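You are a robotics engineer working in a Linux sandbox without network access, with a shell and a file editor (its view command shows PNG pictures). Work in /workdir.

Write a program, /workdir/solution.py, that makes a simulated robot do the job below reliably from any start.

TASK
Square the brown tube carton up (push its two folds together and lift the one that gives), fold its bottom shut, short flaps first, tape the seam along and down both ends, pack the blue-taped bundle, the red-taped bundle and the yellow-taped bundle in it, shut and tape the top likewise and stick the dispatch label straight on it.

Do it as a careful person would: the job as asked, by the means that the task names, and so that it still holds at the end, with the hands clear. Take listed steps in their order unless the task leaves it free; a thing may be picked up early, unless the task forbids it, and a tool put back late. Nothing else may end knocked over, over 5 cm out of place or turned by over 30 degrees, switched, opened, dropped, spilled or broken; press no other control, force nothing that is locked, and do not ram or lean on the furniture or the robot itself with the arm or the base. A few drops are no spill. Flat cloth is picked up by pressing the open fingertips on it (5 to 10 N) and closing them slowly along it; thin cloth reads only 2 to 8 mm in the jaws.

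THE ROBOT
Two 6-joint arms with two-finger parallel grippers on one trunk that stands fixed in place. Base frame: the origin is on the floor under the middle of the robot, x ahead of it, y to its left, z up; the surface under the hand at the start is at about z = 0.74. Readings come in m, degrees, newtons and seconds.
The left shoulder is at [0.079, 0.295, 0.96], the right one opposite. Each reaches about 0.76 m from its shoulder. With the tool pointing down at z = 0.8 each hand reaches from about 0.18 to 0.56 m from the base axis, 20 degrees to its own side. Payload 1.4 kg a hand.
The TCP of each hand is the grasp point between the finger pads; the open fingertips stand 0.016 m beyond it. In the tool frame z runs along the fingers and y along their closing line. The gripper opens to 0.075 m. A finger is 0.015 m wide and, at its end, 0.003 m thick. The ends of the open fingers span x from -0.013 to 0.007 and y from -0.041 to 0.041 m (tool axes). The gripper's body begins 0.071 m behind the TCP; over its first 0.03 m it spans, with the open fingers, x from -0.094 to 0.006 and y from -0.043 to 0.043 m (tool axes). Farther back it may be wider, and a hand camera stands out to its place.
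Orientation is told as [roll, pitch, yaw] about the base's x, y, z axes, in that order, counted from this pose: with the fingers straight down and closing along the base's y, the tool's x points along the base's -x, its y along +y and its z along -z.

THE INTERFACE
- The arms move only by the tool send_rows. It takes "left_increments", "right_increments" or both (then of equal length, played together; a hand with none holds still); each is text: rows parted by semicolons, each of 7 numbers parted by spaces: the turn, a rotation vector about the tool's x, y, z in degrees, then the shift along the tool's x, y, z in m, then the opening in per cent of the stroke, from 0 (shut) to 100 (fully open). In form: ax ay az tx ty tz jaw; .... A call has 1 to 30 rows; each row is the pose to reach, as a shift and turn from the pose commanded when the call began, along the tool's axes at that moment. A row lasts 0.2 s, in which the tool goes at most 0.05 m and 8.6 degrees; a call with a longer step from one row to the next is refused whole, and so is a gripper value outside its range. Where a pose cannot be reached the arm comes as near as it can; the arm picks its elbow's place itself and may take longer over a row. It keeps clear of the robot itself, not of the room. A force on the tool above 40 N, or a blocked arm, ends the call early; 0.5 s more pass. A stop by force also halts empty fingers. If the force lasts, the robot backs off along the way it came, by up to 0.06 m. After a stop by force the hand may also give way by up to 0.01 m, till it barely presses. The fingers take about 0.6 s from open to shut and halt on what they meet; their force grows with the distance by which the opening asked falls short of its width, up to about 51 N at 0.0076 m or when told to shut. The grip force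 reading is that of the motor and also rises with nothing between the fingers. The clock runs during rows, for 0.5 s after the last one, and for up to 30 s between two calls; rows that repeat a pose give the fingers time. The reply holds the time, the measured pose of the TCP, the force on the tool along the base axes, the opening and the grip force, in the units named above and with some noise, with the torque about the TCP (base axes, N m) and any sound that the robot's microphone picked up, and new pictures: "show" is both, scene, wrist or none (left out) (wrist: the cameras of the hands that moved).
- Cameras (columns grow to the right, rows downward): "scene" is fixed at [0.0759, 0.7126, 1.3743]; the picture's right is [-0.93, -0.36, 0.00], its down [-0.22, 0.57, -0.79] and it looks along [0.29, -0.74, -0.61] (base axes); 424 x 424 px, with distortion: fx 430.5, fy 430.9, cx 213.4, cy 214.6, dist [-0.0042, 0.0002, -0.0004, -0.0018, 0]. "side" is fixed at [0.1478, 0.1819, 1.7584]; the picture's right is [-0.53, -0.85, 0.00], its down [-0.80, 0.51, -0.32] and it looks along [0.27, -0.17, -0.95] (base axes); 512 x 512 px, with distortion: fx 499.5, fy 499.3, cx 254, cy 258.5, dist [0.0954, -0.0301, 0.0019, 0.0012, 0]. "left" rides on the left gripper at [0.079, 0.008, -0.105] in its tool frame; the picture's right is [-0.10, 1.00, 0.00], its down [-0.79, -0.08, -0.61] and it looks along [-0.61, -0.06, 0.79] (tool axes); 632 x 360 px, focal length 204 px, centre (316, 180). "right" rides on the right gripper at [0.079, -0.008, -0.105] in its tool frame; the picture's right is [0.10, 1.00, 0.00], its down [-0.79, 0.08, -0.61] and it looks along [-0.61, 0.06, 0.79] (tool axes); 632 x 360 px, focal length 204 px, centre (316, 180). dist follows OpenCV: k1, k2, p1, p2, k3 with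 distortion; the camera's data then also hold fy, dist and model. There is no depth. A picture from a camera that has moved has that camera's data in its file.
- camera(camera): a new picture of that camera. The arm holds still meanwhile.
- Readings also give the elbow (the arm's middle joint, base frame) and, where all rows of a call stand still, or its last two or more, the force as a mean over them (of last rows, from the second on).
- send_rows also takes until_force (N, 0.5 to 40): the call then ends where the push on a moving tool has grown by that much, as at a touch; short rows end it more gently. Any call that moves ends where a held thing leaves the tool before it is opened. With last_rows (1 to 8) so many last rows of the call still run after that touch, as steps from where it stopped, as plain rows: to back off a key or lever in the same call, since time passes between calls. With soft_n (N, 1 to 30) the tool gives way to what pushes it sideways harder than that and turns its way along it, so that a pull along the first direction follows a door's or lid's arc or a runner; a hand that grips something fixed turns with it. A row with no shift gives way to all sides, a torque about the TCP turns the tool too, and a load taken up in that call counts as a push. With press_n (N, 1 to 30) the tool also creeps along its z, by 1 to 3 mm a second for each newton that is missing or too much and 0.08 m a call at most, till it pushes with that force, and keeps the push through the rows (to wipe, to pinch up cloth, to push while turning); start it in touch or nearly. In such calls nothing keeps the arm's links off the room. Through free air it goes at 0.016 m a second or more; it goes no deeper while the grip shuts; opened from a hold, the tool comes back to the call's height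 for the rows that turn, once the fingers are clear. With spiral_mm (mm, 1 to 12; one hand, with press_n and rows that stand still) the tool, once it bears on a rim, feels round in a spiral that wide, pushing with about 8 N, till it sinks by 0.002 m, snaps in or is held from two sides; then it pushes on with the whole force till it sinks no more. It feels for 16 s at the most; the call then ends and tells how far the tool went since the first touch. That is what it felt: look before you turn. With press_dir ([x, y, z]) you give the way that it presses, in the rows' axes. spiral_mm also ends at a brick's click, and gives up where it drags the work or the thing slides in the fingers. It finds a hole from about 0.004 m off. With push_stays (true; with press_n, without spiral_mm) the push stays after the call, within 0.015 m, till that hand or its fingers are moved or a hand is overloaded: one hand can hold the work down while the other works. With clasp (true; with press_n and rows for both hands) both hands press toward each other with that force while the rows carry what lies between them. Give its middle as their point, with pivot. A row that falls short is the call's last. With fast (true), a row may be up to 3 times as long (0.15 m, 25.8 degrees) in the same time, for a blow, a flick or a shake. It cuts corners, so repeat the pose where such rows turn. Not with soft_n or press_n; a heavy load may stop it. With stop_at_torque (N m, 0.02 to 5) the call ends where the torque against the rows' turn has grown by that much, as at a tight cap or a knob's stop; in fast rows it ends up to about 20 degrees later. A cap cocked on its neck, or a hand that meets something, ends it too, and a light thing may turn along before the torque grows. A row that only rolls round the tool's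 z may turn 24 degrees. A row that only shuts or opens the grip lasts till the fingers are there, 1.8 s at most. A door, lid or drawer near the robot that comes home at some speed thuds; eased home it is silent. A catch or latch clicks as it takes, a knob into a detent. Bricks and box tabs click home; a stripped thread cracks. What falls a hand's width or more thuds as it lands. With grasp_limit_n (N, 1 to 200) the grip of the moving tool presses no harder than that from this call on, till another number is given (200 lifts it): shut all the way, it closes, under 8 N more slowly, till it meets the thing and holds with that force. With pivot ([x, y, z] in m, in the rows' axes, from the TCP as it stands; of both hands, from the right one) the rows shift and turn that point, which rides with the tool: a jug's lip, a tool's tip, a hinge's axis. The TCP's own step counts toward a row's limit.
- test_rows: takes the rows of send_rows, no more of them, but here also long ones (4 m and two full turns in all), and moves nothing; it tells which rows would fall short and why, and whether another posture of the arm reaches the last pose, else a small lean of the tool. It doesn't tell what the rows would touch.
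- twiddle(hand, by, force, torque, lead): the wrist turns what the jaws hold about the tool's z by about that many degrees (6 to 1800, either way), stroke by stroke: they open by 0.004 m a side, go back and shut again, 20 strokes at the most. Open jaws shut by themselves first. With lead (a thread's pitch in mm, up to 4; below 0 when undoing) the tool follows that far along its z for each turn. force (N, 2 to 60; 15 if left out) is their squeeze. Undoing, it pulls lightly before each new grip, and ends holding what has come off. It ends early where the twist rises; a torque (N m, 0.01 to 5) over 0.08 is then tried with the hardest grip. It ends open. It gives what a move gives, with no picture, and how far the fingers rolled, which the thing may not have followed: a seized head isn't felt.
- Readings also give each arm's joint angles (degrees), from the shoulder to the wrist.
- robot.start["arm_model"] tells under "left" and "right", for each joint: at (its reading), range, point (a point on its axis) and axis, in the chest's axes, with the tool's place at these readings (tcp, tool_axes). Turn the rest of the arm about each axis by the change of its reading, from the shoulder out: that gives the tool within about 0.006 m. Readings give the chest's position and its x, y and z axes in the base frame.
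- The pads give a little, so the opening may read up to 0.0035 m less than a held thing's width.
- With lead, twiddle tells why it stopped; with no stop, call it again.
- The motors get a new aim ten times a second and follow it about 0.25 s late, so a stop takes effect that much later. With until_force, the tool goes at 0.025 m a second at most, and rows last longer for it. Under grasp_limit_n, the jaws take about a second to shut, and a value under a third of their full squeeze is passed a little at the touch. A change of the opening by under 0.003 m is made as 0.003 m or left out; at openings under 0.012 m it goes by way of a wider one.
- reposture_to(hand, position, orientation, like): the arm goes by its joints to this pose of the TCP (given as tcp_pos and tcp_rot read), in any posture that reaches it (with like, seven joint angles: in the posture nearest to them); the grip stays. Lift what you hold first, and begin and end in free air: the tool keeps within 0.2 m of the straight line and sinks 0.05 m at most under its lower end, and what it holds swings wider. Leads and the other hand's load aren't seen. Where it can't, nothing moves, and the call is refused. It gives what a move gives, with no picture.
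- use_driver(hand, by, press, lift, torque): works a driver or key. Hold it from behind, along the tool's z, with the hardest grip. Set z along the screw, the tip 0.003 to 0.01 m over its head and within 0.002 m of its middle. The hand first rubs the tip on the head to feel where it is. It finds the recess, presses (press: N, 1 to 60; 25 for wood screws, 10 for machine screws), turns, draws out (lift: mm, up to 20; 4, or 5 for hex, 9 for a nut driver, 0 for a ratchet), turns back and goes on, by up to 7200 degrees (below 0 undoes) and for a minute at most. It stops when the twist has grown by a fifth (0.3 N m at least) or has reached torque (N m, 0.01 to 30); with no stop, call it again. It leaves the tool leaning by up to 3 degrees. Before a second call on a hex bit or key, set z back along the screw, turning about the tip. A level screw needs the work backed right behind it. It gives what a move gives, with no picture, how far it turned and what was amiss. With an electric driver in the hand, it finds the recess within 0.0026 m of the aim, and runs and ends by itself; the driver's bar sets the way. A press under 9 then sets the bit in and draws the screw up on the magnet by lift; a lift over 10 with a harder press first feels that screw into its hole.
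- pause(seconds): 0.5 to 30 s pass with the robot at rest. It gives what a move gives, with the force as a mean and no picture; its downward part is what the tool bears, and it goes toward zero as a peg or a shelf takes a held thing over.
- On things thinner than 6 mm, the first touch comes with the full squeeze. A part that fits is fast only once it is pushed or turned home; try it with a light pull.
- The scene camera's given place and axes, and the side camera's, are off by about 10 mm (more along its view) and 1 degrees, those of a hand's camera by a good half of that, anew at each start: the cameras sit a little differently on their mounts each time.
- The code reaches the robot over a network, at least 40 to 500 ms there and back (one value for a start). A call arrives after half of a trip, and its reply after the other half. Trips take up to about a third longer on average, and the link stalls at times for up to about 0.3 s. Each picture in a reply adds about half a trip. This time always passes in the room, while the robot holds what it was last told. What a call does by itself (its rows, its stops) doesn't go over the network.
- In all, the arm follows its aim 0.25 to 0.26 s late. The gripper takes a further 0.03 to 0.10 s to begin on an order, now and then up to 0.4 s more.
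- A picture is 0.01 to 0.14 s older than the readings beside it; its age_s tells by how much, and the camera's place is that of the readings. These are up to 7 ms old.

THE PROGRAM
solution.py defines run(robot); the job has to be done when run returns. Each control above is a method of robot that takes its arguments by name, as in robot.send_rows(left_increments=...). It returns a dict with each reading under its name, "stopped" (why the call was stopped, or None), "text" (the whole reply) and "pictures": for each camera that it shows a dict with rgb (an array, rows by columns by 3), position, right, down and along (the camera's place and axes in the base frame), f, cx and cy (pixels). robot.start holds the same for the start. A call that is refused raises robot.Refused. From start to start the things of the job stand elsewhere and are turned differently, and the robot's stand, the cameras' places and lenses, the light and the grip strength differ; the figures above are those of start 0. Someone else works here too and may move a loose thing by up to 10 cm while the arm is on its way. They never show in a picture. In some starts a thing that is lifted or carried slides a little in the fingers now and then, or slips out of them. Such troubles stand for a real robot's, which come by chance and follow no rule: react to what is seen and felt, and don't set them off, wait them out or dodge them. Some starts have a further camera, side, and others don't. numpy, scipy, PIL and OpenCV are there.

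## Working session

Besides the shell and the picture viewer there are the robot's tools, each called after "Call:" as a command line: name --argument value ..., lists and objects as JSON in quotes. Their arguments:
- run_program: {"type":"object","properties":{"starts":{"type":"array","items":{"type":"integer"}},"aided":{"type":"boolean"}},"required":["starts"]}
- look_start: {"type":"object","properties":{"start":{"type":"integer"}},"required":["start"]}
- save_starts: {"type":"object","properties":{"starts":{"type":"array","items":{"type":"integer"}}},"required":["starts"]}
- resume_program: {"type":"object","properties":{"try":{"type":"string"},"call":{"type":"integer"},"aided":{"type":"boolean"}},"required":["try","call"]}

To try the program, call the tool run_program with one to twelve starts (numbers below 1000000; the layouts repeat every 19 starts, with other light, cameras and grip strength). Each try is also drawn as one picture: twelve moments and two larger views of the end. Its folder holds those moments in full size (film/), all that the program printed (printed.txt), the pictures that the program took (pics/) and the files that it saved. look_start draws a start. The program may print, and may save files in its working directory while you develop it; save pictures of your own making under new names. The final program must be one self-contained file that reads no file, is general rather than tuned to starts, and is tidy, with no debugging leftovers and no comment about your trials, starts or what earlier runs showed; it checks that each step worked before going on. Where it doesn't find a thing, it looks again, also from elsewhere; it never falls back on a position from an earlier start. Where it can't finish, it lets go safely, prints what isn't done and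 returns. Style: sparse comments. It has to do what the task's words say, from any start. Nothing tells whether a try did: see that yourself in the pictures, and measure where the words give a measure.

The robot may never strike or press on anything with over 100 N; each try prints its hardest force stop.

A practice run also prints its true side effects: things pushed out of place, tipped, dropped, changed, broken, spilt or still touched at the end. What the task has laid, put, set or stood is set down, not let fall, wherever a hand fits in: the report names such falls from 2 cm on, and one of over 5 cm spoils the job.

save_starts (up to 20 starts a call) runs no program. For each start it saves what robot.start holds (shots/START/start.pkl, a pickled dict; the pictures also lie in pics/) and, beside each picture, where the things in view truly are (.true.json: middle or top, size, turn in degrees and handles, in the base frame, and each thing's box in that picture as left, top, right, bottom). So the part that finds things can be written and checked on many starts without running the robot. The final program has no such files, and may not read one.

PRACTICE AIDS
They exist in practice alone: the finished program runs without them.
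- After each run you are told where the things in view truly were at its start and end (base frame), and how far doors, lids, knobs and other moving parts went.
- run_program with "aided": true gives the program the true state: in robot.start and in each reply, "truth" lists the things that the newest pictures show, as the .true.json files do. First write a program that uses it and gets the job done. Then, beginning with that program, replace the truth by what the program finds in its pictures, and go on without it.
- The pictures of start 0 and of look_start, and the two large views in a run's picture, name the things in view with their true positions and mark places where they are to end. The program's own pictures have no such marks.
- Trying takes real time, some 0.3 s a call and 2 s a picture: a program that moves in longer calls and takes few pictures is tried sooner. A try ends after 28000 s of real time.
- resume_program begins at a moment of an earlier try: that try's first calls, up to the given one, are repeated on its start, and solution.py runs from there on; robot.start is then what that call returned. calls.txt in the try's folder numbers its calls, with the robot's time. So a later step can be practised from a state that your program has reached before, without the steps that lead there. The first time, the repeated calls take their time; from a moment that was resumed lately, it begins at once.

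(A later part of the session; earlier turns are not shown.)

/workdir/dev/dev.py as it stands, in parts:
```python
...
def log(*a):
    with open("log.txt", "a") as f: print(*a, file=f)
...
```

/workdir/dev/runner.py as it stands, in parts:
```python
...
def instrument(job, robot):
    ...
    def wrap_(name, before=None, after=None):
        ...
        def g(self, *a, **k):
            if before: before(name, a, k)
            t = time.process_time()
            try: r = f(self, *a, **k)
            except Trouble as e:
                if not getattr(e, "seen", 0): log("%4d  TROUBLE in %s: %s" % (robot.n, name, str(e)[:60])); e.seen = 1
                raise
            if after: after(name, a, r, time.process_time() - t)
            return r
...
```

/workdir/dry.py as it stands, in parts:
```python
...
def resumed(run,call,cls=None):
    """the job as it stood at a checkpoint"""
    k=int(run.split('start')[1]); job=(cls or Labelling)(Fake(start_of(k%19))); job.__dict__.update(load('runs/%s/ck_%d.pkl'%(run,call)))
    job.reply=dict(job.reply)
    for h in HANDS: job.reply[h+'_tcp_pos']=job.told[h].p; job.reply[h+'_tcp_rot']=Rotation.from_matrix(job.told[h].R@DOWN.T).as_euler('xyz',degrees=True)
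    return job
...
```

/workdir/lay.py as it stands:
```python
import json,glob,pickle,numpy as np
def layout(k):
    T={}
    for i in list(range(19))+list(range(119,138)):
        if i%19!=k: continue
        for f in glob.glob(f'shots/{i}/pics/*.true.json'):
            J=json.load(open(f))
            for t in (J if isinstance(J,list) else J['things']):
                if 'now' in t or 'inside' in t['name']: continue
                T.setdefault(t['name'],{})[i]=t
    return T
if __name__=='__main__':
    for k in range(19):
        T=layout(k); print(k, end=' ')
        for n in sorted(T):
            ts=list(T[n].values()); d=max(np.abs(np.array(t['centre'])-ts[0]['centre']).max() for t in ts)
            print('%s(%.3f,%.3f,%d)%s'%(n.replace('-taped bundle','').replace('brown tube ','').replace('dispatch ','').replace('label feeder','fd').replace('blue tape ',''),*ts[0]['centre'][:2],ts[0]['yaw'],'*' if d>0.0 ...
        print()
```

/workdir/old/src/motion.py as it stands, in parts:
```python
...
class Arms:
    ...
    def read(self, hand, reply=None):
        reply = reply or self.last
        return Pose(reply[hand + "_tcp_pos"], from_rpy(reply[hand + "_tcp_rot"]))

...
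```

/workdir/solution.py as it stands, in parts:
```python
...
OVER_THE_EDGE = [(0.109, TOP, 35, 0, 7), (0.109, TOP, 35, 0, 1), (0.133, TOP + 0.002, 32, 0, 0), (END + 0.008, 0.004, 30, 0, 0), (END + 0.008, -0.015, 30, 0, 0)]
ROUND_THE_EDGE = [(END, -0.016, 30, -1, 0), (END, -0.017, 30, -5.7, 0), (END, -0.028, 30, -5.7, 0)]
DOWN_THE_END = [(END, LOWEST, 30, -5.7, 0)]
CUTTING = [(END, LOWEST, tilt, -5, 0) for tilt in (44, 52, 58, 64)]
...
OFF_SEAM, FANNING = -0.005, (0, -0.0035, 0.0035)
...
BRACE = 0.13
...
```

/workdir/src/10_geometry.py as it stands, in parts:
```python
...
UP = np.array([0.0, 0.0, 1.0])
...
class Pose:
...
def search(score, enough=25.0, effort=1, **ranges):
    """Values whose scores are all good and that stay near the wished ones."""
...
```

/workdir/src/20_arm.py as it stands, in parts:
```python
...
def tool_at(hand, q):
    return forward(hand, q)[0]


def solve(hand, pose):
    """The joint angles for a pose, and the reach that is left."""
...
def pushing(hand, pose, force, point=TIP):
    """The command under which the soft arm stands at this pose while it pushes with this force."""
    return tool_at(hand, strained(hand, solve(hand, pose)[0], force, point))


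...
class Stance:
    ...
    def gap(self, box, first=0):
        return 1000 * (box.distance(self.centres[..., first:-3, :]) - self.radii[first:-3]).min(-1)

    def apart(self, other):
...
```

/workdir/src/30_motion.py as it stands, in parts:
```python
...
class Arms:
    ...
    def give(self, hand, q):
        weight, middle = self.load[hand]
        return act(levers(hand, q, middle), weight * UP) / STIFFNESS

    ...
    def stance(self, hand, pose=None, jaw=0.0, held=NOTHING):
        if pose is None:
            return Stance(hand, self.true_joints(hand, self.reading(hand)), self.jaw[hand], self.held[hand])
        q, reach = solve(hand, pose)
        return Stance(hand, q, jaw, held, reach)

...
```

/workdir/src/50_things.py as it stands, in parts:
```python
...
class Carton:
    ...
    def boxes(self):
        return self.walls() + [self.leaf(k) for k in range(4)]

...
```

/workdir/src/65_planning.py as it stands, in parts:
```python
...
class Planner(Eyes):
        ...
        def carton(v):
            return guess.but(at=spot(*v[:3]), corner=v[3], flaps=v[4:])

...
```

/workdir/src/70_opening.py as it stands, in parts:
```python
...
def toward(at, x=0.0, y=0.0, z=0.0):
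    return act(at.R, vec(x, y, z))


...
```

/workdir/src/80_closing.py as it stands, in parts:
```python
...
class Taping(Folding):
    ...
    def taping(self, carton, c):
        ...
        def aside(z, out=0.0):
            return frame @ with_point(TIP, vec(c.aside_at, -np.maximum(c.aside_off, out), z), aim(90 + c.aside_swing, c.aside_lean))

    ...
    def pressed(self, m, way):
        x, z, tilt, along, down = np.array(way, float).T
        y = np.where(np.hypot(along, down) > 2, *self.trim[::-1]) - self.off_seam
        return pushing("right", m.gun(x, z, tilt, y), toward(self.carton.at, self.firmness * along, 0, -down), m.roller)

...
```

View /workdir/v/a.png

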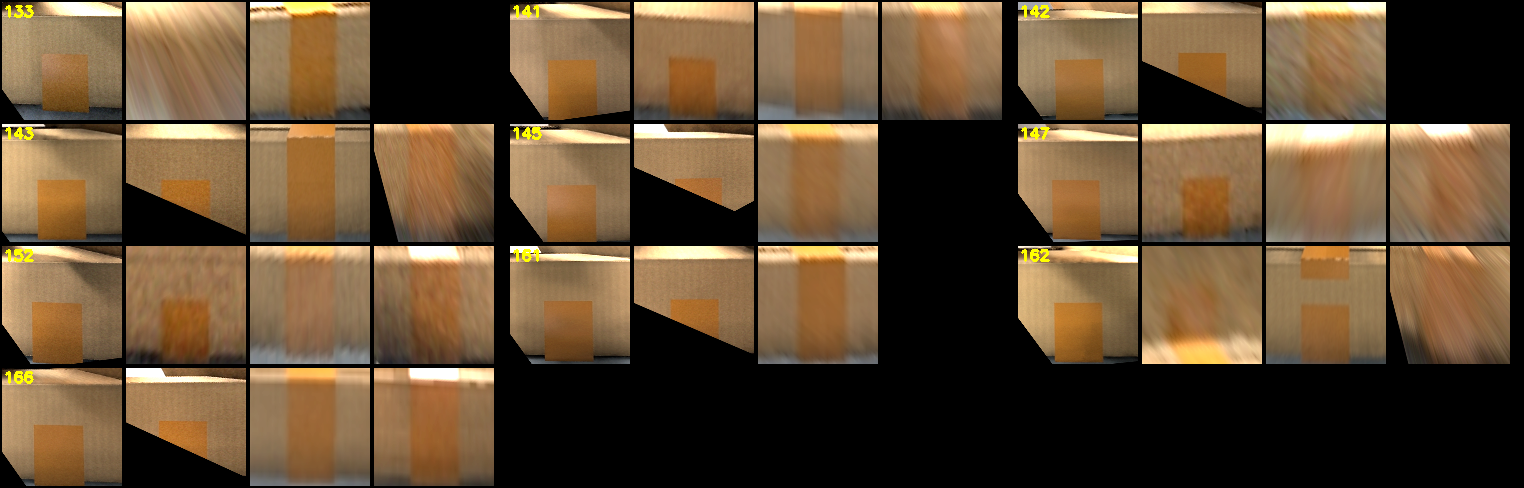

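```bash
cd /workdir && ./rg 155_start162 615 715 190 | tail -95
```

```text
 628 R[273 -543 746.6] f[0.4 0.1 -0.7] r1 w52.6 
 629 R[273 -543 746.6] f[0.2 0. -0.6] r2 w21.8 
 630 R[275 -541 773.6] f[-1.2 -0.4 1.4] r6 w21.8 gun(332 -498 795 27)
 631 grip tape gun [1.2 -0.7 -4.4 -0.1 3. 0.3] share 0.43 n 78 est [0.321 -0.499 0.804] true(0.332 -0.498 0.795 27.0) tilt 0
 631 LAY_TAPE t=1136
 631 plan taping -2 [lean=1.28 astride_at=0.061 astride_swing=-3.68 astride_lean=40.4 aside_at=0.0367 aside_off=0.0249 aside_swing=44.1 aside_lean=64.9] 1.0s
 634 L[274 402 986.2] f[0.1 0.3 -0.7] r2 w74.8 gun(413 -336 1004 -48)
 639 inspect True C(0.323 -0.167 113.6) c89 f[85 48 87 47] share [0.77] n 421 true(0.265 -0.196 0.792 112.0)
 640 grip tape gun [1.5 0.2 -1.2 -0.4 -1.4 0.1] share 0.84 n 148 est [0.396 -0.339 1.] true(0.413 -0.336 1.004 -48.0) tilt 95
 641 L[298 -111 905.8] f[0.4 -0.6 -0.9] r1 w74.8 b(297 -185 765 22)
 642 L[295 -101 875.7] f[-0.6 0.7 -3.4] r4 w75.0 bt61 ft58
 643 L[295 -99 866.3] f[-0.1 -1. -8.4] r8 w55.7 bt72 ft71 rt89
 644 L[291 -99 854.7] f[-0.1 -0.3 -9.6] r8 w43.4 bt83 ft83 lt89
 645 L[293 -98 847.5] f[0.4 -1.5 -11.3] r11 w33.3 bt90 ft90
 646 L[291 -99 846.7] f[1.9 -3.9 -15.1] r16 w26.9 
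 647 L[290 -99 846.4] f[1. -2.2 -15.4] r15 w26.6 
 648 true [-148 1 -47] h75 n[-1 0] | est [-150 4 -51] h75 | f[-0.3 -2.2 -2.8] l[80 23 1] [-2.2 -0.2 -15.1] r[-1.8 -0.9 -2.5] 
 649 true [-137 -1 -43] h74 n[-1 -1] | est [-136 2 -47] h75 | f[0.9 -0.8 -1.9] l[80 23 1] [-2.2 -0.2 -15.1] r[0.2 -0.2 0.5] 
 <650 heard: rip
 650 true [-137 1 -47] h74 n[-1 0] | est [-131 5 -52] h76 | f[5.1 -3. -4.3] l[81 23 1] [-2.4 -0.2 -15.3] r[-4.1 0.3 -3.9] 
 <651 heard: rip
 651 true [-136 8 -33] h75 n[-1 1] | est [-130 10 -38] h76 | f[5.7 -0.2 -0.1] l[81 23 1] [-2.4 -0.2 -15.3] r[-4.5 -1.5 -5.] 
 <652 heard: rip
 652 true [-137 6 -17] h75 n[-1 1] | est [-130 7 -21] h76 | f[5.9 0.2 0.4] l[81 23 1] [-2.4 -0.2 -15.3] r[-6.2 0. -5.3] 
 653 true [-135 0 -2] h73 n[-2 -1] | est [-138 3 -6] h74 | f[1.1 -0.9 -2.] l[80 23 1] [-2.2 -0.2 -15.1] r[-1. -1. -3.9] 
 654 L[289 -99 846.3] f[0.2 -0.2 -13.] r14 w26.6 
 655 true [-135 5 17] h74 n[-1 -1] | est [-137 8 13] h74 | f[0.4 -0. -0.3] l[81 23 0] [-0.4 -0.1 -13.1] r[-0.5 -1.4 -6.] 
 656 true [-125 3 24] h74 n[-2 -1] | est [-128 5 21] h75 | f[0.3 2.1 1.4] l[81 23 0] [-0.4 -0.1 -13.1] r[-1. 2.3 -9.7] 
 657 true [-110 1 29] h73 n[-1 -1] | est [-115 3 24] h74 | f[-0.2 -1.3 -2.3] l[81 23 0] [-0.4 -0.1 -13.1] r[-0.9 0.2 -5.7] 
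 658 true [-104 7 13] h73 n[-2 1] | est [-106 9 9] h74 | f[-0.5 -1.3 -2.3] l[81 23 0] [-0.4 -0.1 -13.2] r[-1.1 1.8 -1.2] 
 <659 heard: rip
 659 true [-101 4 11] h72 n[-1 2] | est [-104 7 4] h74 | f[0.1 -1.1 -8.3] l[81 23 0] [-0.1 -0.1 -12.8] r[-0.5 1.2 3.8] 
 <660 heard: rip
 660 true [-67 4 11] h70 n[-1 2] | est [-70 6 4] h71 | f[0.4 0.4 -6.7] l[81 23 0] [-0.4 -0.1 -13.1] r[-2.2 -1.3 3.8] 
 <661 heard: rip
 661 true [-31 5 10] h67 n[0 2] | est [-35 6 4] h68 | f[0.6 0.5 -6.6] l[81 23 0] [-0.1 -0.1 -12.8] r[-1.1 0.9 1.1] 
 662 L[294 -101 890.3] f[-0.6 1.1 1.7] r3 w26.3 
 663 L[385 -96 883.3] f[-0.2 0.8 0.5] r8 w0.0 
 664 true [-31 5 10] h67 n[0 2] | est [-35 6 4] h68 | f[0.4 -0.4 -7.7] l[47 -67 39] [0.5 -0.1 0.3] r[-0.9 0.6 0.6] 
 <665 heard: rip, rip
 665 true [15 2 11] h57 n[-1 1] | est [11 1 6] h59 | f[0.9 1.7 -4.7] l[47 -67 39] [0.5 -0.1 0.3] r[-2.4 1. 1.8] 
 <666 heard: rip, rip, rip
 666 true [66 0 11] h47 n[-1 0] | est [60 -2 7] h48 | f[0.7 1.2 -5.] l[47 -67 39] [0.4 -0.1 0.3] r[-1.4 0.5 2.2] 
 <667 heard: rip, rip
 667 true [104 3 12] h37 n[-1 0] | est [98 0 9] h39 | f[0.6 0.3 -5.5] l[47 -67 39] [0.4 -0. 0.2] r[-5.6 2.8 2.9] 
 668 L[335 -124 850.0] f[-1.2 -0.1 -5.3] r6 w0.0 
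 669 L[336 -124 851.2] f[-0.3 0. -3.8] r4 w0.0 
 670 true [116 8 17] h33 n[-1 0] | est [110 3 14] h35 | f[0.6 0.3 -6.4] l[41 -11 11] [0.1 0.2 -3.9] r[-3.9 1.4 2.6] 
 671 true [117 7 18] h33 n[-1 0] | est [109 2 16] h35 | f[-0.3 -0.6 -1.5] l[41 -11 10] [0.3 0.2 -3.8] r[-0.7 1.2 -2.1] 
 672 true [142 9 17] h31 n[-1 0] | est [133 4 16] h32 | f[0.1 -0. 0.3] l[41 -11 10] [0.3 0.2 -3.8] r[-1.8 0.5 -1.8] 
 673 true [152 10 2] h29 n[-1 0] | est [144 5 3] h31 | f[0.9 0.2 1.3] l[41 -11 11] [0.2 0.2 -3.8] r[-1.9 0.7 -3.3] 
 674 true [154 8 -15] h29 n[-1 0] | est [145 4 -14] h31 | f[-0.7 -0.9 -0.6] l[41 -11 11] [0.2 0.2 -3.8] r[-0.1 0.7 -4.2] 
 675 L[335 -123 851.0] f[-0. -0.3 -3.5] r4 w0.0 
 676 true [135 9 -9] h27 n[0 0] | est [127 4 -9] h29 | f[-1.3 -1.2 -1.] l[41 -11 11] [-0.1 0.2 -3.4] r[2.7 -0.2 -5.5] 
 <677 heard: rip
 677 true [135 15 1] h22 n[4 1] | est [107 16 -4] h24 | f[-3.6 0.1 0.6] l[60 -14 11] [0.5 0.1 -3.5] r[5.2 1.3 -1.6] b(305 -207 765 24) car(273 -218 792 114) r(396 -168 765 -156) y(351 -190 7
 <678 heard: rip
 678 true [103 27 16] h14 n[8 2] | est [73 28 16] h15 | f[0.3 0.2 -1.1] l[61 -14 11] [0.3 0.1 -3.6] r[-1.1 0.6 -2.1] 
 679 true [92 27 17] h7 n[8 3] | est [62 27 15] h9 | f[-0.9 0.1 -4.7] l[60 -14 11] [0.5 0.1 -3.5] r[-1.5 1.1 2.1] 
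 680 true [70 22 16] h20 n[8 2] | est [41 22 15] h21 | f[-4.5 -1.3 -9.1] l[61 -14 11] [0.6 0. -3.5] r[1.6 -0.8 1.7] 
 <681 heard: snap, rip
 681 true [55 21 16] h26 n[9 2] | est [26 20 13] h28 | f[-3.2 -1.5 -10.] l[60 -14 11] [0.6 0.1 -3.5] r[3.6 -1. 2.6] 
 <682 heard: rip
 682 true [85 17 16] h31 n[5 1] | est [64 16 7] h35 | f[0.3 0.1 -14.2] l[61 -14 10] [0.7 0. -3.5] r[-3.5 1.1 8.5] 
 <683 heard: rip
 683 true [115 8 16] h37 n[4 0] | est [96 7 7] h41 | f[0.6 0.8 -15.7] l[61 -14 11] [0.5 0.1 -3.5] r[-4.9 1.4 7.4] 
 684 L[328 -121 891.1] f[-0. 0.6 0.3] r4 w0.0 
 <686 heard: snap
 689 R[272 -545 749.5] f[1. 0.2 -3.3] r3 w21.8 gun(330 -500 771 27)
 690 R[272 -545 746.3] f[1.5 -0. -5.2] r6 w21.8 
 691 R[271 -545 745.0] f[0.7 0.2 -2.8] r3 w52.9 
 692 R[271 -544 801.2] f[-0. -0.3 -0.2] r3 w52.9 
 695 check tape gun True (0.318 -0.503 26.9) true(0.331 -0.500 0.769 27.0)
 698 inspect True C(0.331 -0.188 113.7) c89 f[90 90 89 90] share [0.98] n 319 true(0.273 -0.219 0.792 113.0)
 698 taped True 
 698 taped True 
 698 == stick
 698 STICK t=1255
 698 plan labelling -27 [swing=-27.3 lean=58.7 camera=0.179 end=0.229 along=-0.00481 pad_yaw=174 pad_lean=32.2] 0.4s
 698 plan labelling -10 [swing=11 lean=55 camera=0.879 end=-0.902 along=0.0358 pad_yaw=-178 pad_lean=34.8] 0.4s
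 698 plan labelling -10 [swing=11 lean=55 camera=0.879 end=-0.902 along=0.0358 pad_yaw=-178 pad_lean=34.8] 0.4s
 698 spot (0.344 0.095 104.7) 32 5.4s
 698 SLIDE (0.344 0.095 104.7) t=1255
 698 plan sliding 37 [left_along=0.000812 left_yaw=-47.7 left_lean=16.7 right_along=-0.000735 right_yaw=50.2 right_lean=15.5] 0.4s
 700 R[271 -545 803.6] f[0.4 -0. -1.] r1 w0.0 
 705 inspect True C(0.333 -0.187 114.2) c91 f[90 90 89 90] share [0.94] n 632 true(0.273 -0.219 0.792 113.0)
 706 L[294 -102 844.5] f[0. 0.3 -8.5] r10 w0.0 R[365 -269 845.6] f[0.6 0.1 -9.9] r9 w0.0 
 708 L[322 182 846.5] f[-0.5 4.1 -6.4] r10 w0.0 R[364 1 847.8] f[0.1 4.7 -9.7] r16 w0.0 car(281 64 792 105)
 709 L[319 181 897.2] f[-0.1 0.2 1.4] r2 w0.0 R[368 6 896.4] f[-0.4 -0.1 1.6] r5 w0.0 
 713 inspect True C(0.349 0.085 105.4) c90 f[90 93 89 87] share [0.81] n 548 true(0.281 0.064 0.792 105.0)
 713 plan labelling 22 [swing=-8.98 lean=76.9 camera=-0.0735 end=0.713 along=0.00971 pad_yaw=179 pad_lean=34.9] 0.4s
 713 plan labelling 27 [swing=-0.506 lean=57.5 camera=0.96 end=-0.374 along=-0.000261 pad_yaw=178 pad_lean=34.6] 0.4s
 713 plan labelling 27 [swing=-0.506 lean=57.5 camera=0.96 end=-0.374 along=-0.000261 pad_yaw=178 pad_lean=34.6] 0.4s
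 713 TAKE_LABEL right namespace(ease=np.fl t=1291
 715 R[368 7 896.9] f[-0.3 -0.1 1.4] r2 w26.0 
```

```bash
cd /workdir && cat > q1.py <<'E'
from dry import *
import glob,re
def allowed(job,m,way,slant):
    hand='left'; P=m.aside(0.005); q=solve(hand,P)[0]
    forces=np.arange(3,20.1,1)
    pushes=pushing(hand,P,forces[:,None]*(slant-UP)); arm=job.stance(hand,Pose(pushes.p[:,None],pushes.R[:,None]),0)
    out=[]
    tr=np.hstack([arm.gap(b) for b in job.boxes['trunk']]).min(1); out.append('trunk %d'%(2+np.cumprod(tr>2).sum()))
    R=job.pressed(m,way); R=tool_at('right',solve('right',R)[0]+job.give('right',solve('right',R)[0]))
    g=arm.apart(job.stance('right',R,30))
    return out[0]+' '+str(2+np.cumprod(g>2,0).sum(0))+' gap@3 '+str(np.round(g[0]).astype(int))
for d in sorted(glob.glob('runs/155_start*')):
    L=open(d+'/log.txt').read().split('\n')
    for i,l in enumerate(L):
        if 'LAY_TAPE' in l:
            n=int(l.split()[0]); job=resumed(d[5:],n); pl=L[i+1]
            c=SimpleNamespace(**{k:float(v) for k,v in re.findall(r'(\w+)=([-\d.e]+)',pl)})
            m=job.taping(job.carton,c); job.trim=np.zeros(2); job.off_seam=OFF_SEAM
            print(d[14:],n,'S' if job.carton.sealed else 'B',pl.split()[3],allowed(job,m,OVER_THE_EDGE[:1]+OVER_THE_EDGE[-1:]+ROUND_THE_EDGE[1:]+DOWN_THE_END+CUTTING,toward(job.carton.at,BRACE)))
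E
./py q1.py 2>&1 | cut -c1-170 | tail -30
```

```text
133 311 B 27 trunk 20 [20 20 20 20 20 20 20 20 20] gap@3 [ 92  64  87  91 105 105  94  78  65]
133 399 B 21 trunk 20 [20 20 20 20 20 20 20 20 20] gap@3 [ 89  62  87  91 104 105  92  75  61]
133 781 S 6 trunk 20 [20 20 20 20 20 20 20 20 20] gap@3 [72 53 66 67 73 84 61 45 32]
141 325 B 23 trunk 20 [20 20 20 20 20 20 20 20 20] gap@3 [73 40 65 68 73 84 90 74 61]
141 412 B 18 trunk 20 [20 20 20 20 20 20 20 20 20] gap@3 [73 42 69 69 75 88 89 72 59]
141 725 S 2 trunk 20 [20 20 20 20 20 20 20 20 20] gap@3 [80 56 76 77 82 87 92 71 50]
142 298 B 16 trunk 20 [20 20 20 20 20 20 20 20 20] gap@3 [ 78  82 102 111 124 105  82  68  55]
142 631 S 9 trunk 20 [20 20 20 20 20 20 20 20 20] gap@3 [31 19 48 55 70 66 57 54 52]
143 298 B 8 trunk 20 [20 20 20 20 20 20 20 20 20] gap@3 [47 58 60 65 77 52 46 44 44]
143 642 S 0 trunk 20 [20  7 20 20 20 20 20 20 20] gap@3 [17  6 34 41 50 38 32 34 36]
145 295 B 13 trunk 20 [20 20 20 20 20 20 20 20 20] gap@3 [ 96  69  98 101 115 116  92  74  58]
145 590 S 10 trunk 20 [20 20 20 20 20 20 20 20 20] gap@3 [62 46 65 71 87 74 58 50 46]
147 334 B 9 trunk 20 [20 20 20 20 20 20 20 20 20] gap@3 [ 74  73  96 106 109  99  90  70  52]
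147 668 S 7 trunk 20 [20 20 20 20 20 20 20 20 20] gap@3 [27 14 42 50 63 67 48 38 31]
152 305 B 25 trunk 20 [20 20 20 20 20 20 20 20 20] gap@3 [ 93  65  85  88  92 101  97  81  69]
152 619 S -1 trunk 20 [20 20 20 20 20 20 20 20 20] gap@3 [58 35 54 56 63 53 41 38 35]
161 291 B 16 trunk 20 [20 20 20 20 20 20 20 20 20] gap@3 [ 76  84 101 110 126 112  92  74  59]
161 643 S 9 trunk 20 [20 20 20 20 20 20 20 20 20] gap@3 [33 21 49 56 72 65 53 48 46]
162 300 B 8 trunk 20 [20 20 20 20 20 20 20 20 20] gap@3 [53 64 72 78 91 61 50 45 44]
162 631 S -2 trunk 20 [20 10 20 20 20 20 20 20 20] gap@3 [17  6 36 42 51 54 44 41 40]
166 297 B 25 trunk 20 [20 20 20 20 20 20 20 20 20] gap@3 [ 81  81 100 109 123 105  82  68  58]
166 641 S 4 trunk 20 [20 20 20 20 20 20 20 20 20] gap@3 [31 15 43 52 64 57 39 29 25]
181 298 B 6 trunk 20 [20 20 20 20 20 20 20 20 20] gap@3 [43 55 53 57 67 46 43 42 45]
```

```bash
cd /workdir && for d in runs/155_start*; do echo "${d#runs/155_start}: $(grep 'TROUBLE\|leant\|SLID' $d/log.txt | grep -v SLIDE | sed 's/  */ /g; s/TROUBLE in //; s/send_rows> //; s/on something, up to//' | cut -c1-62 | head -14 | tr '\n' '|')"; done | cut -c1-640; ./rg 155_start133 325 362 150 | grep -v "^ *[0-9]* L\[" | head -60
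```

```text
133:  <156 the left forearm leant  6 N| <184 the left wrist leant  5 N| <185 the left wrist leant  4 N| 380 lay_tape: the tape does not run along the seam and down b|
141:  43 move: a move was cut short (out of reach)| 82 SLID red bundle [-15. -14. 10.] w38.3 -> [-35. -56. 51.] w| 82 move: a move was cut short (stopped in row 12 (left hand):| <198 the left wrist leant  5 N| 393 lay_tape: the tape does not run along the seam and down b| 535 SLID blue bundle [-35. 1. 11.] w38.1 -> [ 27. -22. 168.] | 535 move: a move was cut short (stopped in row 14 (left hand)|
142: 
143:  377 move: a move was cut short (out of reach)| <490 the left wrist leant  5 N|
145:  <188 the left wrist leant  6 N| <189 the left wrist leant  4 N|
146:  213 trap: the flap is not in the fingers| 234 locate: the carton cannot be made out| 254 locate: the carton cannot be made out| 274 locate: the carton cannot be made out| 294 locate: the carton cannot be made out| 314 locate: the carton cannot be made out| 334 locate: the carton cannot be made out| 354 locate: the carton cannot be made out|
147: 
152:  <193 the left wrist leant  6 N| <194 the left wrist leant  5 N| 661 move: a move was cut short (out of reach)| 665 move: a move was cut short (out of reach)|
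161: 
162:  378 move: a move was cut short (out of reach)| 381 move: a move was cut short (out of reach)| <492 the left wrist leant  5 N| 610 move: a move was cut short (out of reach)|
166:  <157 the left forearm leant  4 N| <430 the left forearm leant  4 N| 502 crease: a short flap has caught on a long one|
181:  30 move: a move was cut short (out of reach)| <186 the left wrist leant  6 N| 382 move: a move was cut short (out of reach)| 386 move: a move was cut short (out of reach)| 401 stand: the flap is not in the fingers| 424 stand: the flap is not in the fingers| 444 stand: the carton is not where it was| 464 stand: the carton is not where it was| 484 stand: the carton is not where it was| 504 stand: the carton is not where it was|
 328 true [-139 -3 -50] h75 n[1 0] | est [-154 2 -53] h74 | f[0.3 -0. -0.] l[55 1 1] [0.1 0. -15.4] r[-2.3 -0. -3.7] 
 329 true [-137 0 -44] h74 n[2 -1] | est [-147 4 -48] h74 | f[1.8 -1.1 -0.9] l[55 1 1] [0.4 -0. -15.2] r[-4.2 -1.7 -4.] 
 330 true [-138 -2 -44] h73 n[2 -1] | est [-142 2 -50] h74 | f[5.4 -1.1 -2.] l[55 1 1] [0.4 -0. -15.2] r[-4.3 1.9 -1.6] 
 <331 heard: rip, rip
 331 true [-135 2 -29] h75 n[2 0] | est [-137 7 -33] h75 | f[6.2 0.4 1.4] l[50 1 2] [0.6 -0. -15.2] r[-4.8 0.5 -5.6] car(364 -94 874 -26)
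 332 true [-137 1 -12] h74 n[2 0] | est [-135 6 -17] h75 | f[6.2 1.2 1.4] l[48 1 2] [0.8 -0.1 -15.1] r[-8.2 -0.5 -6.1] 
 <333 heard: rip
 333 true [-137 0 -3] h73 n[2 -1] | est [-144 6 -8] h74 | f[2.5 1.3 1.3] l[52 1 1] [1.4 -0.1 -14.4] r[-4.6 -1.3 -5.2] car(367 -95 871 -26)
 335 true [-133 0 14] h75 n[1 0] | est [-137 7 10] h75 | f[0.5 0.5 0.4] l[50 3 1] [1.3 -0.1 -11.9] r[3. 1.7 -5.5] 
 336 true [-125 -1 25] h75 n[1 0] | est [-129 5 21] h74 | f[0.2 -0.2 -0.5] l[50 3 1] [1.3 -0.1 -11.9] r[-0.8 -0.8 -5.8] 
 337 true [-113 -2 27] h73 n[1 0] | est [-114 3 23] h74 | f[-0.1 -0.4 -0.9] l[50 3 1] [1.3 -0.1 -11.9] r[-1.2 -1.8 -0.8] 
 338 true [-106 -3 14] h73 n[1 0] | est [-107 3 9] h74 | f[0. -0.2 -1.2] l[50 3 1] [1.3 -0.1 -11.9] r[-0.1 -1.3 -2.2] 
 <339 heard: rip
 339 true [-100 -3 13] h74 n[1 1] | est [-100 3 7] h74 | f[0. -1.2 -8.4] l[50 3 1] [1.3 -0.1 -11.9] r[-0.5 1.7 -0.1] 
 <340 heard: rip
 340 true [-61 1 14] h72 n[1 1] | est [-61 6 8] h73 | f[0.2 -0.3 -7.2] l[50 3 1] [1.3 -0.1 -11.9] r[-2.2 -1.1 2.1] 
 <341 heard: rip
 341 true [-22 -1 13] h70 n[1 1] | est [-22 4 7] h71 | f[0.1 0.4 -7.2] l[50 3 1] [1.3 -0.1 -11.9] r[-2.5 -1.1 2.9] 
 346 inspect True C(0.407 -0.027 153.0) c86 f[89 91 90 92] share [0.79] n 352 true(0.367 -0.095 0.871 -26.0)
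 <347 heard: rip
 347 true [-17 -3 13] h70 n[1 1] | est [-24 2 7] h71 | f[0.4 -0.1 -7.6] l[-6 -82 36] [0.7 -0.6 1.5] r[-2.9 -1.8 3.2] 
 <348 heard: rip, rip
 348 true [30 1 14] h61 n[1 1] | est [23 7 8] h61 | f[-0.6 -1.2 -8.4] l[-6 -82 37] [0.9 -0.7 1.6] r[-1.4 -1.8 3.9] 
 <349 heard: rip, rip
 349 true [70 3 13] h48 n[2 1] | est [59 6 9] h49 | f[-1.1 -1.7 -8.8] l[-6 -82 37] [0.8 -0.6 1.5] r[-0. 1.2 5.5] 
 <350 heard: rip, rip
 350 true [103 4 13] h38 n[3 0] | est [93 6 11] h38 | f[-2.1 -2.8 -9.7] l[-6 -82 37] [0.8 -0.6 1.5] r[-1.9 0.6 2.8] 
 353 true [114 5 17] h33 n[2 0] | est [105 5 14] h35 | f[-0.9 -1.5 -8.4] l[3 -17 2] [1.5 0.9 -16.8] r[-1. 0.6 3.5] 
 354 true [120 2 16] h34 n[1 0] | est [108 3 16] h35 | f[0.7 0.7 -0.7] l[3 -17 2] [1.4 1. -17.] r[-0.2 0.2 -5.7] 
 355 true [147 3 18] h31 n[1 0] | est [136 4 17] h32 | f[-0.1 0.3 0.5] l[3 -17 2] [1.5 0.9 -16.9] r[-0.9 1.6 -2.9] 
 356 true [159 3 7] h30 n[1 -1] | est [147 3 8] h31 | f[-0.4 0. 0.2] l[3 -17 2] [1.5 0.9 -16.9] r[-1.1 0. -4.4] 
 357 true [157 5 -12] h29 n[1 0] | est [145 5 -12] h30 | f[-0.2 0.1 0.3] l[3 -17 2] [1.5 0.9 -16.9] r[1.4 -0.8 -1.5] 
 358 true [143 3 -12] h29 n[2 -1] | est [131 3 -12] h30 | f[-1.6 -1.1 -1.1] l[3 -17 2] [1.5 0.9 -16.9] r[0.7 -0.7 -2.9] 
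 359 true [136 10 -12] h28 n[4 0] | est [120 10 -10] h28 | f[-4.8 -0.6 -0.9] l[3 -17 2] [1.5 0.8 -16.8] r[3.4 0.3 -2.1] 
 360 true [135 8 -21] h28 n[4 0] | est [120 8 -19] h28 | f[-4.3 -0.6 -0.3] l[3 -17 2] [1.5 0.8 -16.8] r[5.5 0.8 -0.5] 
 <361 heard: rip
 361 true [135 3 -52] h28 n[4 0] | est [121 4 -51] h28 | f[-4.7 -0.4 -0.8] l[3 -17 2] [1.5 0.8 -16.8] r[4.8 -0.2 -1.8] 
 362 true [135 1 -51] h42 n[3 0] | est [120 2 -50] h42 | f[-3.3 0.2 -0.5] l[3 -17 2] [1.5 0.8 -16.8] r[4.9 -1.6 -7.3] 
```

```bash
cd /workdir && cat > q2.py <<'E'
import sys,re,glob
rows=[]
for b in sys.argv[1:]:
  for L in sorted(glob.glob('runs/%s_*/**/log.txt'%b,recursive=True)):
    name=L.split('/')[1]; seq=None; out=[]; heard=''
    for l in open(L):
        if 'LAY_TAPE' in l: seq=[]; out.append((l.split()[0],seq))
        m=re.search(r'true \[\s*(-?\d+)\s+(-?\d+)\s+(-?\d+)\] h(\d+) n\[\s*(-?\d+)\s+(-?\d+)\] \| est \[\s*(-?\d+)\s+(-?\d+)\s+(-?\d+)\].*?f\[\s*(\S+).*l\[.*?\] \[\s*(\S+)\s+(\S+)\s+(-?[\d.]+)\s*\]',l)
        if m and seq is not None: seq.append([float(x) for x in m.groups()]+[heard,'car(' in l]); heard=''
        elif 'heard' in l: heard=l.split('heard:')[1].strip().replace('rip','r').replace('snap','s').replace(', ','')
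    for n,seq in out:
        k=[i for i,s in enumerate(seq) if s[6]>90 and s[8]<0 and s[3]<40 and s[9]<-3.2]
        if not k: continue
        k=k[0]
        rows.append((seq[k][6],'%s %s H%2.0f '%(name.replace('start',''),n,-seq[k][12])+' | '.join('%3.0f/%3.0f z%3.0f f%.1f %2s%s'%(s[0],s[6],s[8],-s[9],s[13],'*' if s[14] else ' ') for s in seq[k:k+3])))
for _,r in sorted(rows): print(r)
E
python3 q2.py 152 155 | cut -c1-120
```

```text
155_162 631 H 4 135/107 z -4 f3.6  r* | 103/ 73 z 16 f-0.3  r  |  92/ 62 z 15 f0.9    
155_143 642 H 4 136/108 z-11 f6.1     | 135/108 z-35 f6.8  r  | 136/106 z-41 f4.4  r 
152_106 688 H15 136/117 z -6 f4.7  r  | 135/116 z-17 f4.4  r  | 136/117 z-43 f4.6  r 
152_109 693 H14 135/117 z -5 f6.6  r  | 136/117 z-18 f7.1  r  | 135/117 z-43 f5.0  r 
155_133 399 H16 136/119 z-11 f4.8  r  | 135/120 z-21 f5.5  r  | 135/121 z-50 f5.5  r 
152_106 308 H15 134/120 z -8 f3.9  r  | 135/120 z-17 f4.1  r  | 135/120 z-49 f4.0  r 
152_114 312 H17 134/120 z -7 f4.4     | 135/120 z-18 f3.8  r  | 134/121 z-50 f4.2  r 
155_133 311 H17 136/120 z-10 f4.8     | 135/120 z-19 f4.3     | 135/121 z-51 f4.7  r 
155_152 305 H17 135/120 z-10 f4.1  r  | 136/120 z-18 f4.0  r  | 135/121 z-48 f4.7  r 
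155_141 412 H17 135/121 z-11 f5.6     | 136/121 z-20 f5.1  r  | 135/122 z-50 f5.1  r 
155_145 295 H16 135/121 z-10 f5.1  r  | 134/122 z-19 f4.3  r  | 135/122 z-49 f5.4  r 
152_108 632 H 4 135/122 z -7 f6.2  r* | 134/122 z-17 f6.2  r  | 135/122 z-44 f6.2  r 
155_141 325 H17 133/122 z-12 f4.5  r  | 134/122 z-20 f4.5     | 134/123 z-50 f4.5    
155_147 668 H 8 136/122 z -9 f5.7  r  | 134/122 z-20 f5.9  r  | 136/122 z-43 f5.9  r 
155_161 291 H14 135/122 z-13 f5.2  r  | 135/122 z-22 f5.0  r  | 134/123 z-52 f5.3  r 
152_104 289 H15 135/123 z -8 f5.7  r  | 134/123 z-20 f5.9  r  | 136/124 z-53 f7.0  r 
152_109 340 H13 136/123 z -7 f7.2  r  | 136/124 z-19 f6.3  r  | 136/124 z-52 f6.7  r 
152_107 313 H16 135/124 z -8 f6.8  r  | 135/124 z-17 f5.1  r  | 135/125 z-51 f5.9  r 
152_111 299 H15 134/124 z -8 f4.9  r  | 134/125 z-20 f4.3  r  | 134/126 z-52 f5.1  r 
152_113 298 H16 135/124 z -9 f6.4  r  | 135/124 z-20 f5.7  r  | 134/125 z-52 f6.6  r 
155_142 298 H14 134/124 z-12 f3.7  r  | 134/124 z-23 f4.8  r  | 136/125 z-54 f6.1  r 
155_141 725 H15 135/125 z-13 f6.2  r  | 136/125 z-23 f5.8     | 136/126 z-46 f5.7 rsr 
155_143 298 H14 136/125 z-12 f4.7  r  | 136/125 z-22 f3.9  r  | 135/126 z-53 f5.1  r 
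155_166 297 H14 134/125 z-13 f6.4  r  | 134/125 z-22 f5.5  r  | 134/125 z-53 f6.2  r 
152_103 334 H16 135/126 z -9 f5.4  r  | 135/126 z-19 f4.7  r  | 135/127 z-53 f5.7  r 
152_110 367 H14 133/126 z-11 f3.9  r  | 133/127 z-21 f5.1  r  | 135/127 z-51 f5.1  r 
152_111 575 H15 136/126 z-10 f6.5  r  | 134/126 z-22 f6.6  r  | 135/127 z-45 f6.6 rsr 
152_112 325 H16 135/126 z-10 f5.8  r  | 135/127 z-21 f5.8  r  | 134/127 z-52 f5.2  r 
152_112 412 H16 134/126 z-10 f5.3  r  | 134/126 z-18 f5.0  r  | 134/127 z-52 f6.0  r 
152_112 703 H15 136/126 z -9 f7.2  r  | 137/126 z-21 f7.4  r  | 136/126 z-45 f6.6  r 
155_161 643 H14 136/126 z-13 f4.8  r  | 135/126 z-22 f5.5  r  | 135/127 z-46 f5.6  r 
155_162 300 H14 135/126 z-12 f5.7  r  | 135/126 z-23 f4.9  r  | 135/127 z-54 f5.5  r 
152_103 635 H14 134/127 z -9 f6.1  r  | 136/127 z-20 f5.7  r  | 135/127 z-47 f5.7 rsr 
152_105 772 H 4 135/127 z-12 f4.7  r  | 136/125 z-18 f8.4     | 135/126 z-45 f9.1 rr 
152_107 604 H15 136/127 z-10 f7.0  r  | 135/127 z-20 f6.9  r  | 137/128 z-46 f7.0 rsr 
155_133 781 H14 135/127 z-13 f6.7  r  | 135/127 z-24 f6.8     | 134/128 z-45 f6.5 rsr 
152_114 614 H14 136/128 z-10 f6.2  r  | 137/129 z-21 f5.7  r  | 135/130 z-47 f6.2 rsr 
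155_145 590 H14 136/128 z-13 f7.3  r  | 135/128 z-23 f7.1  r  | 136/129 z-46 f6.8 rsr 
155_166 641 H14 136/128 z-12 f6.6  r  | 136/129 z-23 f6.4  r  | 136/129 z-48 f6.6 rsr 
152_104 602 H14 133/129 z-12 f5.9  r  | 135/129 z-24 f6.8  r  | 135/129 z-51 f7.3 rsr 
152_110 665 H13 136/129 z-12 f6.7  r  | 135/129 z-23 f6.3  r  | 135/130 z-47 f7.0 rsr 
155_142 631 H14 134/129 z-14 f6.1  r  | 136/129 z-26 f6.9  r  | 135/130 z-47 f7.6 rsr 
155_152 619 H 9 133/129 z-16 f6.7  r  | 135/130 z-26 f6.5     | 134/130 z-49 f6.3 rsr 
152_113 619 H13 134/130 z-10 f6.9  r  | 134/130 z-22 f7.1  r  | 135/130 z-49 f7.2 rsr 
155_181 298 H13 134/130 z-14 f6.0  r  | 135/131 z-25 f5.7  r  | 136/132 z-55 f6.3  r 
155_147 334 H16 135/131 z-11 f3.4     | 135/127 z-12 f7.9  r  | 134/127 z-22 f6.7  r 
152_105 310 H15 137/132 z-12 f5.5  r  | 135/133 z-24 f5.1  r  | 136/133 z-56 f6.4  r 
152_108 281 H14 134/134 z-12 f7.7  r  | 135/135 z-22 f6.3  r  | 135/135 z-55 f6.5  r 
```

```bash
cd /workdir && ./rg 155_start152 655 672 210 | head -40; ./rg 155_start162 603 622 200 | head -30; ./rg 155_start162 372 390 200 | head -20
```

```text
 <655 heard: rip, rip
 655 true [90 9 11] h37 n[3 1] | est [90 3 12] h38 | f[-0.1 -0.5 -7.4] l[20 -84 37] [1.5 -0.3 0.8] r[-3.7 4.1 2.5] 
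 656 L[394 -10 848.1] f[0.7 -3.1 -6.6] r8 w0.0 
 657 L[391 -8 844.8] f[-1.5 0.9 -13.6] r15 w0.0 
 <658 heard: rip
 658 true [104 9 13] h35 n[3 0] | est [105 3 14] h35 | f[0.2 -0.2 -7.] l[23 -28 1] [1.7 0.2 -13.7] r[-2.2 0.9 2.7] 
 659 true [110 7 13] h35 n[2 0] | est [110 1 17] h35 | f[0.6 0.7 -0.6] l[23 -28 1] [1.7 0.2 -13.7] r[2.6 -2. -5.8] 
 660 true [134 11 13] h32 n[2 -1] | est [135 3 16] h33 | f[0.2 0.8 0.3] l[23 -28 1] [1.7 0.2 -13.7] r[3.3 -2.6 -6.7] 
 <661 right hand out of reach, approached as far as the arm can: row 4 (row 4: the arm would meet the robot's body; short by 0.003 m and
 661 true [143 11 1] h31 n[2 -1] | est [144 4 5] h31 | f[-2.7 -1.4 -4.8] l[23 -28 1] [1.7 0.2 -13.7] r[-1.3 1.2 -2.5] 
 661 TROUBLE in move: a move was cut short (out of reach)
 664 true [144 18 -18] h31 n[2 2] | est [143 12 -12] h31 | f[-0.8 -0.3 -1.1] l[21 -27 3] [-0.3 0.4 -11.1] r[0. -0.6 -4.5] 
 <665 right hand out of reach, approached as far as the arm can: row 1 (row 1: the arm would meet the robot's body; short by 0.004 m and
 665 true [142 17 -17] h31 n[2 1] | est [144 10 -13] h31 | f[-2.7 -1.5 -4.9] l[20 -26 3] [0.5 -0.1 -10.6] r[-0.8 0.3 -1.6] 
 665 TROUBLE in move: a move was cut short (out of reach)
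 668 true [143 23 -34] h31 n[2 3] | est [143 17 -28] h31 | f[-1.3 -0.7 -1.6] l[18 -27 3] [-0.2 0.6 -9.2] r[0.6 -0.4 -3.7] 
 669 true [135 12 -23] h31 n[3 0] | est [133 5 -17] h30 | f[-1.4 -0.2 0.2] l[18 -27 3] [-0.2 0.6 -9.2] r[-0.2 1.4 -4.8] 
 <670 heard: rip
 670 true [133 13 -22] h30 n[3 0] | est [129 6 -16] h30 | f[-6.7 -0.4 -0.3] l[18 -27 3] [-0.3 0.7 -9.3] r[4.5 -0.1 -6.6] 
 671 true [135 11 -32] h31 n[3 0] | est [130 4 -26] h30 | f[-6.5 -0.3 -0.3] l[18 -27 3] [-0.1 0.6 -9.2] r[4.6 1.5 -1.8] 
 <672 heard: rip, snap, rip
 672 true [134 12 -55] h31 n[3 0] | est [130 5 -49] h30 | f[-6.3 -0.3 -0.] l[18 -27 3] [-0.1 0.6 -9.2] r[5.6 0.3 -0.2] 
 603 L[319 -21 908.2] f[-1.6 2.1 1.4] r1 w0.0 
 609 inspect True C(0.323 -0.167 112.1) c90 f[85 32 88 37] share [0.99] n 605 true(0.265 -0.196 0.792 112.0)
 <610 right hand out of reach, approached as far as the arm can: row 21 (row 21: the arm would meet the robot's body; short by 0.01 m an
 610 L[348 -144 846.6] f[0. 0. 0.] r11 w0.0 R[288 -172 849.1] f[0. 0. 0.] r7 w0.0 bt90 ft90 lt90 rt90
 610 TROUBLE in move: a move was cut short (out of reach)
 610 FREE_HANDS t=1088
 612 L[346 -106 952.2] f[-0.8 1.9 1.5] r3 w0.0 bt46
 614 R[267 -204 937.3] f[-1.1 -0.8 1.8] r2 w0.0 ft49 lt87 rt87
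 620 locate None C(0.324 -0.167 112.6) c90 f[85 47 87 48] share [0.92, 0.65, 0.66, 0.72, 0.87, 0.92, 0.88] n 591 true(0.265 -0.196 0.792 112.0)
 620 taped False 
 620 plan hauling 17 [lean=73.3 along=0.1] 0.2s
 620 plan hauling 0 [lean=19.3 along=0.0865] 0.2s
 620 plan hauling 6 [lean=54.9 along=0.1] 0.2s
 620 plan hauling -76 [lean=10 along=0.0494] 0.2s
 620 plan taping -1 [lean=-10.7 astride_at=0.0592 astride_swing=-8.38 astride_lean=45.5 aside_at=0.0362 aside_off=0.0274 aside_swing=47.5 aside_lean=66.1] 1.8s
 620 plan flattening 25 [along=0.00653 left_swing=36.9 right_swing=37.6 left_lean=53.9 right_lean=45.8] 0.3s
 620 spot (0.336 -0.167 114.7) 3 10.8s
 620 TAPE t=1103
 620 plan taping -8 [lean=-18 astride_at=0.0606 astride_swing=-1.63 astride_lean=42.5 aside_at=0.0399 aside_off=0.029 aside_swing=53.2 aside_lean=65.3] 0.8s
 620 plan taping -1 [lean=-9 astride_at=0.0578 astride_swing=0.991 astride_lean=41 aside_at=0.0354 aside_off=0.0283 aside_swing=46.4 aside_lean=64.7] 0.9s
 620 plan taping -18 [lean=0 astride_at=0.0605 astride_swing=-1.06 astride_lean=40.4 aside_at=0.0147 aside_off=0.0202 aside_swing=49.6 aside_lean=42.6] 0.9s
 620 plan taping -31 [lean=10 astride_at=0.0607 astride_swing=0.524 astride_lean=40.7 aside_at=0.0135 aside_off=0.02 aside_swing=42.9 aside_lean=37.4] 0.8s
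 620 plan wielding -1 [lean=-9] 0.0s
 620 plan wielding -1 [lean=-9] 0.0s
 622 R[204 -195 1021.7] f[-0.1 0. -0.2] r2 w52.6 
 375 inspect True C(0.351 -0.159 125.4) c90 f[90 90 90 90] share [0.9] n 551 true(0.300 -0.206 0.871 -55.0)
 376 L[283 -97 925.1] f[0.4 -0.6 -6.1] r6 w0.0 R[382 -248 925.4] f[1. 0.3 -7.2] r10 w0.0 
 377 L[237 -85 925.5] f[-1.2 -3.2 -6.9] r9 w0.0 R[411 -122 925.9] f[1.2 3.6 -6.4] r9 w0.0 car(329 -160 871 -11)
 <378 left hand out of reach, approached as far as the arm can: row 7 (row 7: the arm would meet the other arm; short by 0.007 m and 0.0
 378 L[238 -104 965.2] f[0. 0. 0.] r3 w0.0 R[417 -111 971.6] f[0. 0. 0.] r4 w0.0 car(331 -167 871 -10) ft2
 378 TROUBLE in move: a move was cut short (out of reach)
 378 FREE_HANDS t=688
 <381 left hand out of reach, approached as far as the arm can: row 1 (row 1: the arm would meet the other arm; short by 0.015 m and 7.0
 381 TROUBLE in move: a move was cut short (out of reach)
 386 locate None C(0.330 -0.087 169.4) c91 f[90 87 88 88] share [0.07, 0.08, 0.14, 0.65, 0.88, 0.66, 0.89, 0.66] n 245 true(0.331 -0.167 0.871 -10.0)
 386 plan toppling 11 [swing=10 left_lean=64.8 camera=-0.603 right_lean=55] 0.3s
 386 plan grasping 56 [facing=-0.554 lean=11.7 along=2.21e-05 bend=15.1 slant=0.00563] 0.1s
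 386 TOPPLE t=696
 386 plan toppling 11 [swing=10 left_lean=64.8 camera=-0.603 right_lean=55] 0.3s
 389 R[249 -228 1042.0] f[-0.1 -0.2 0.5] r1 w67.5 
```

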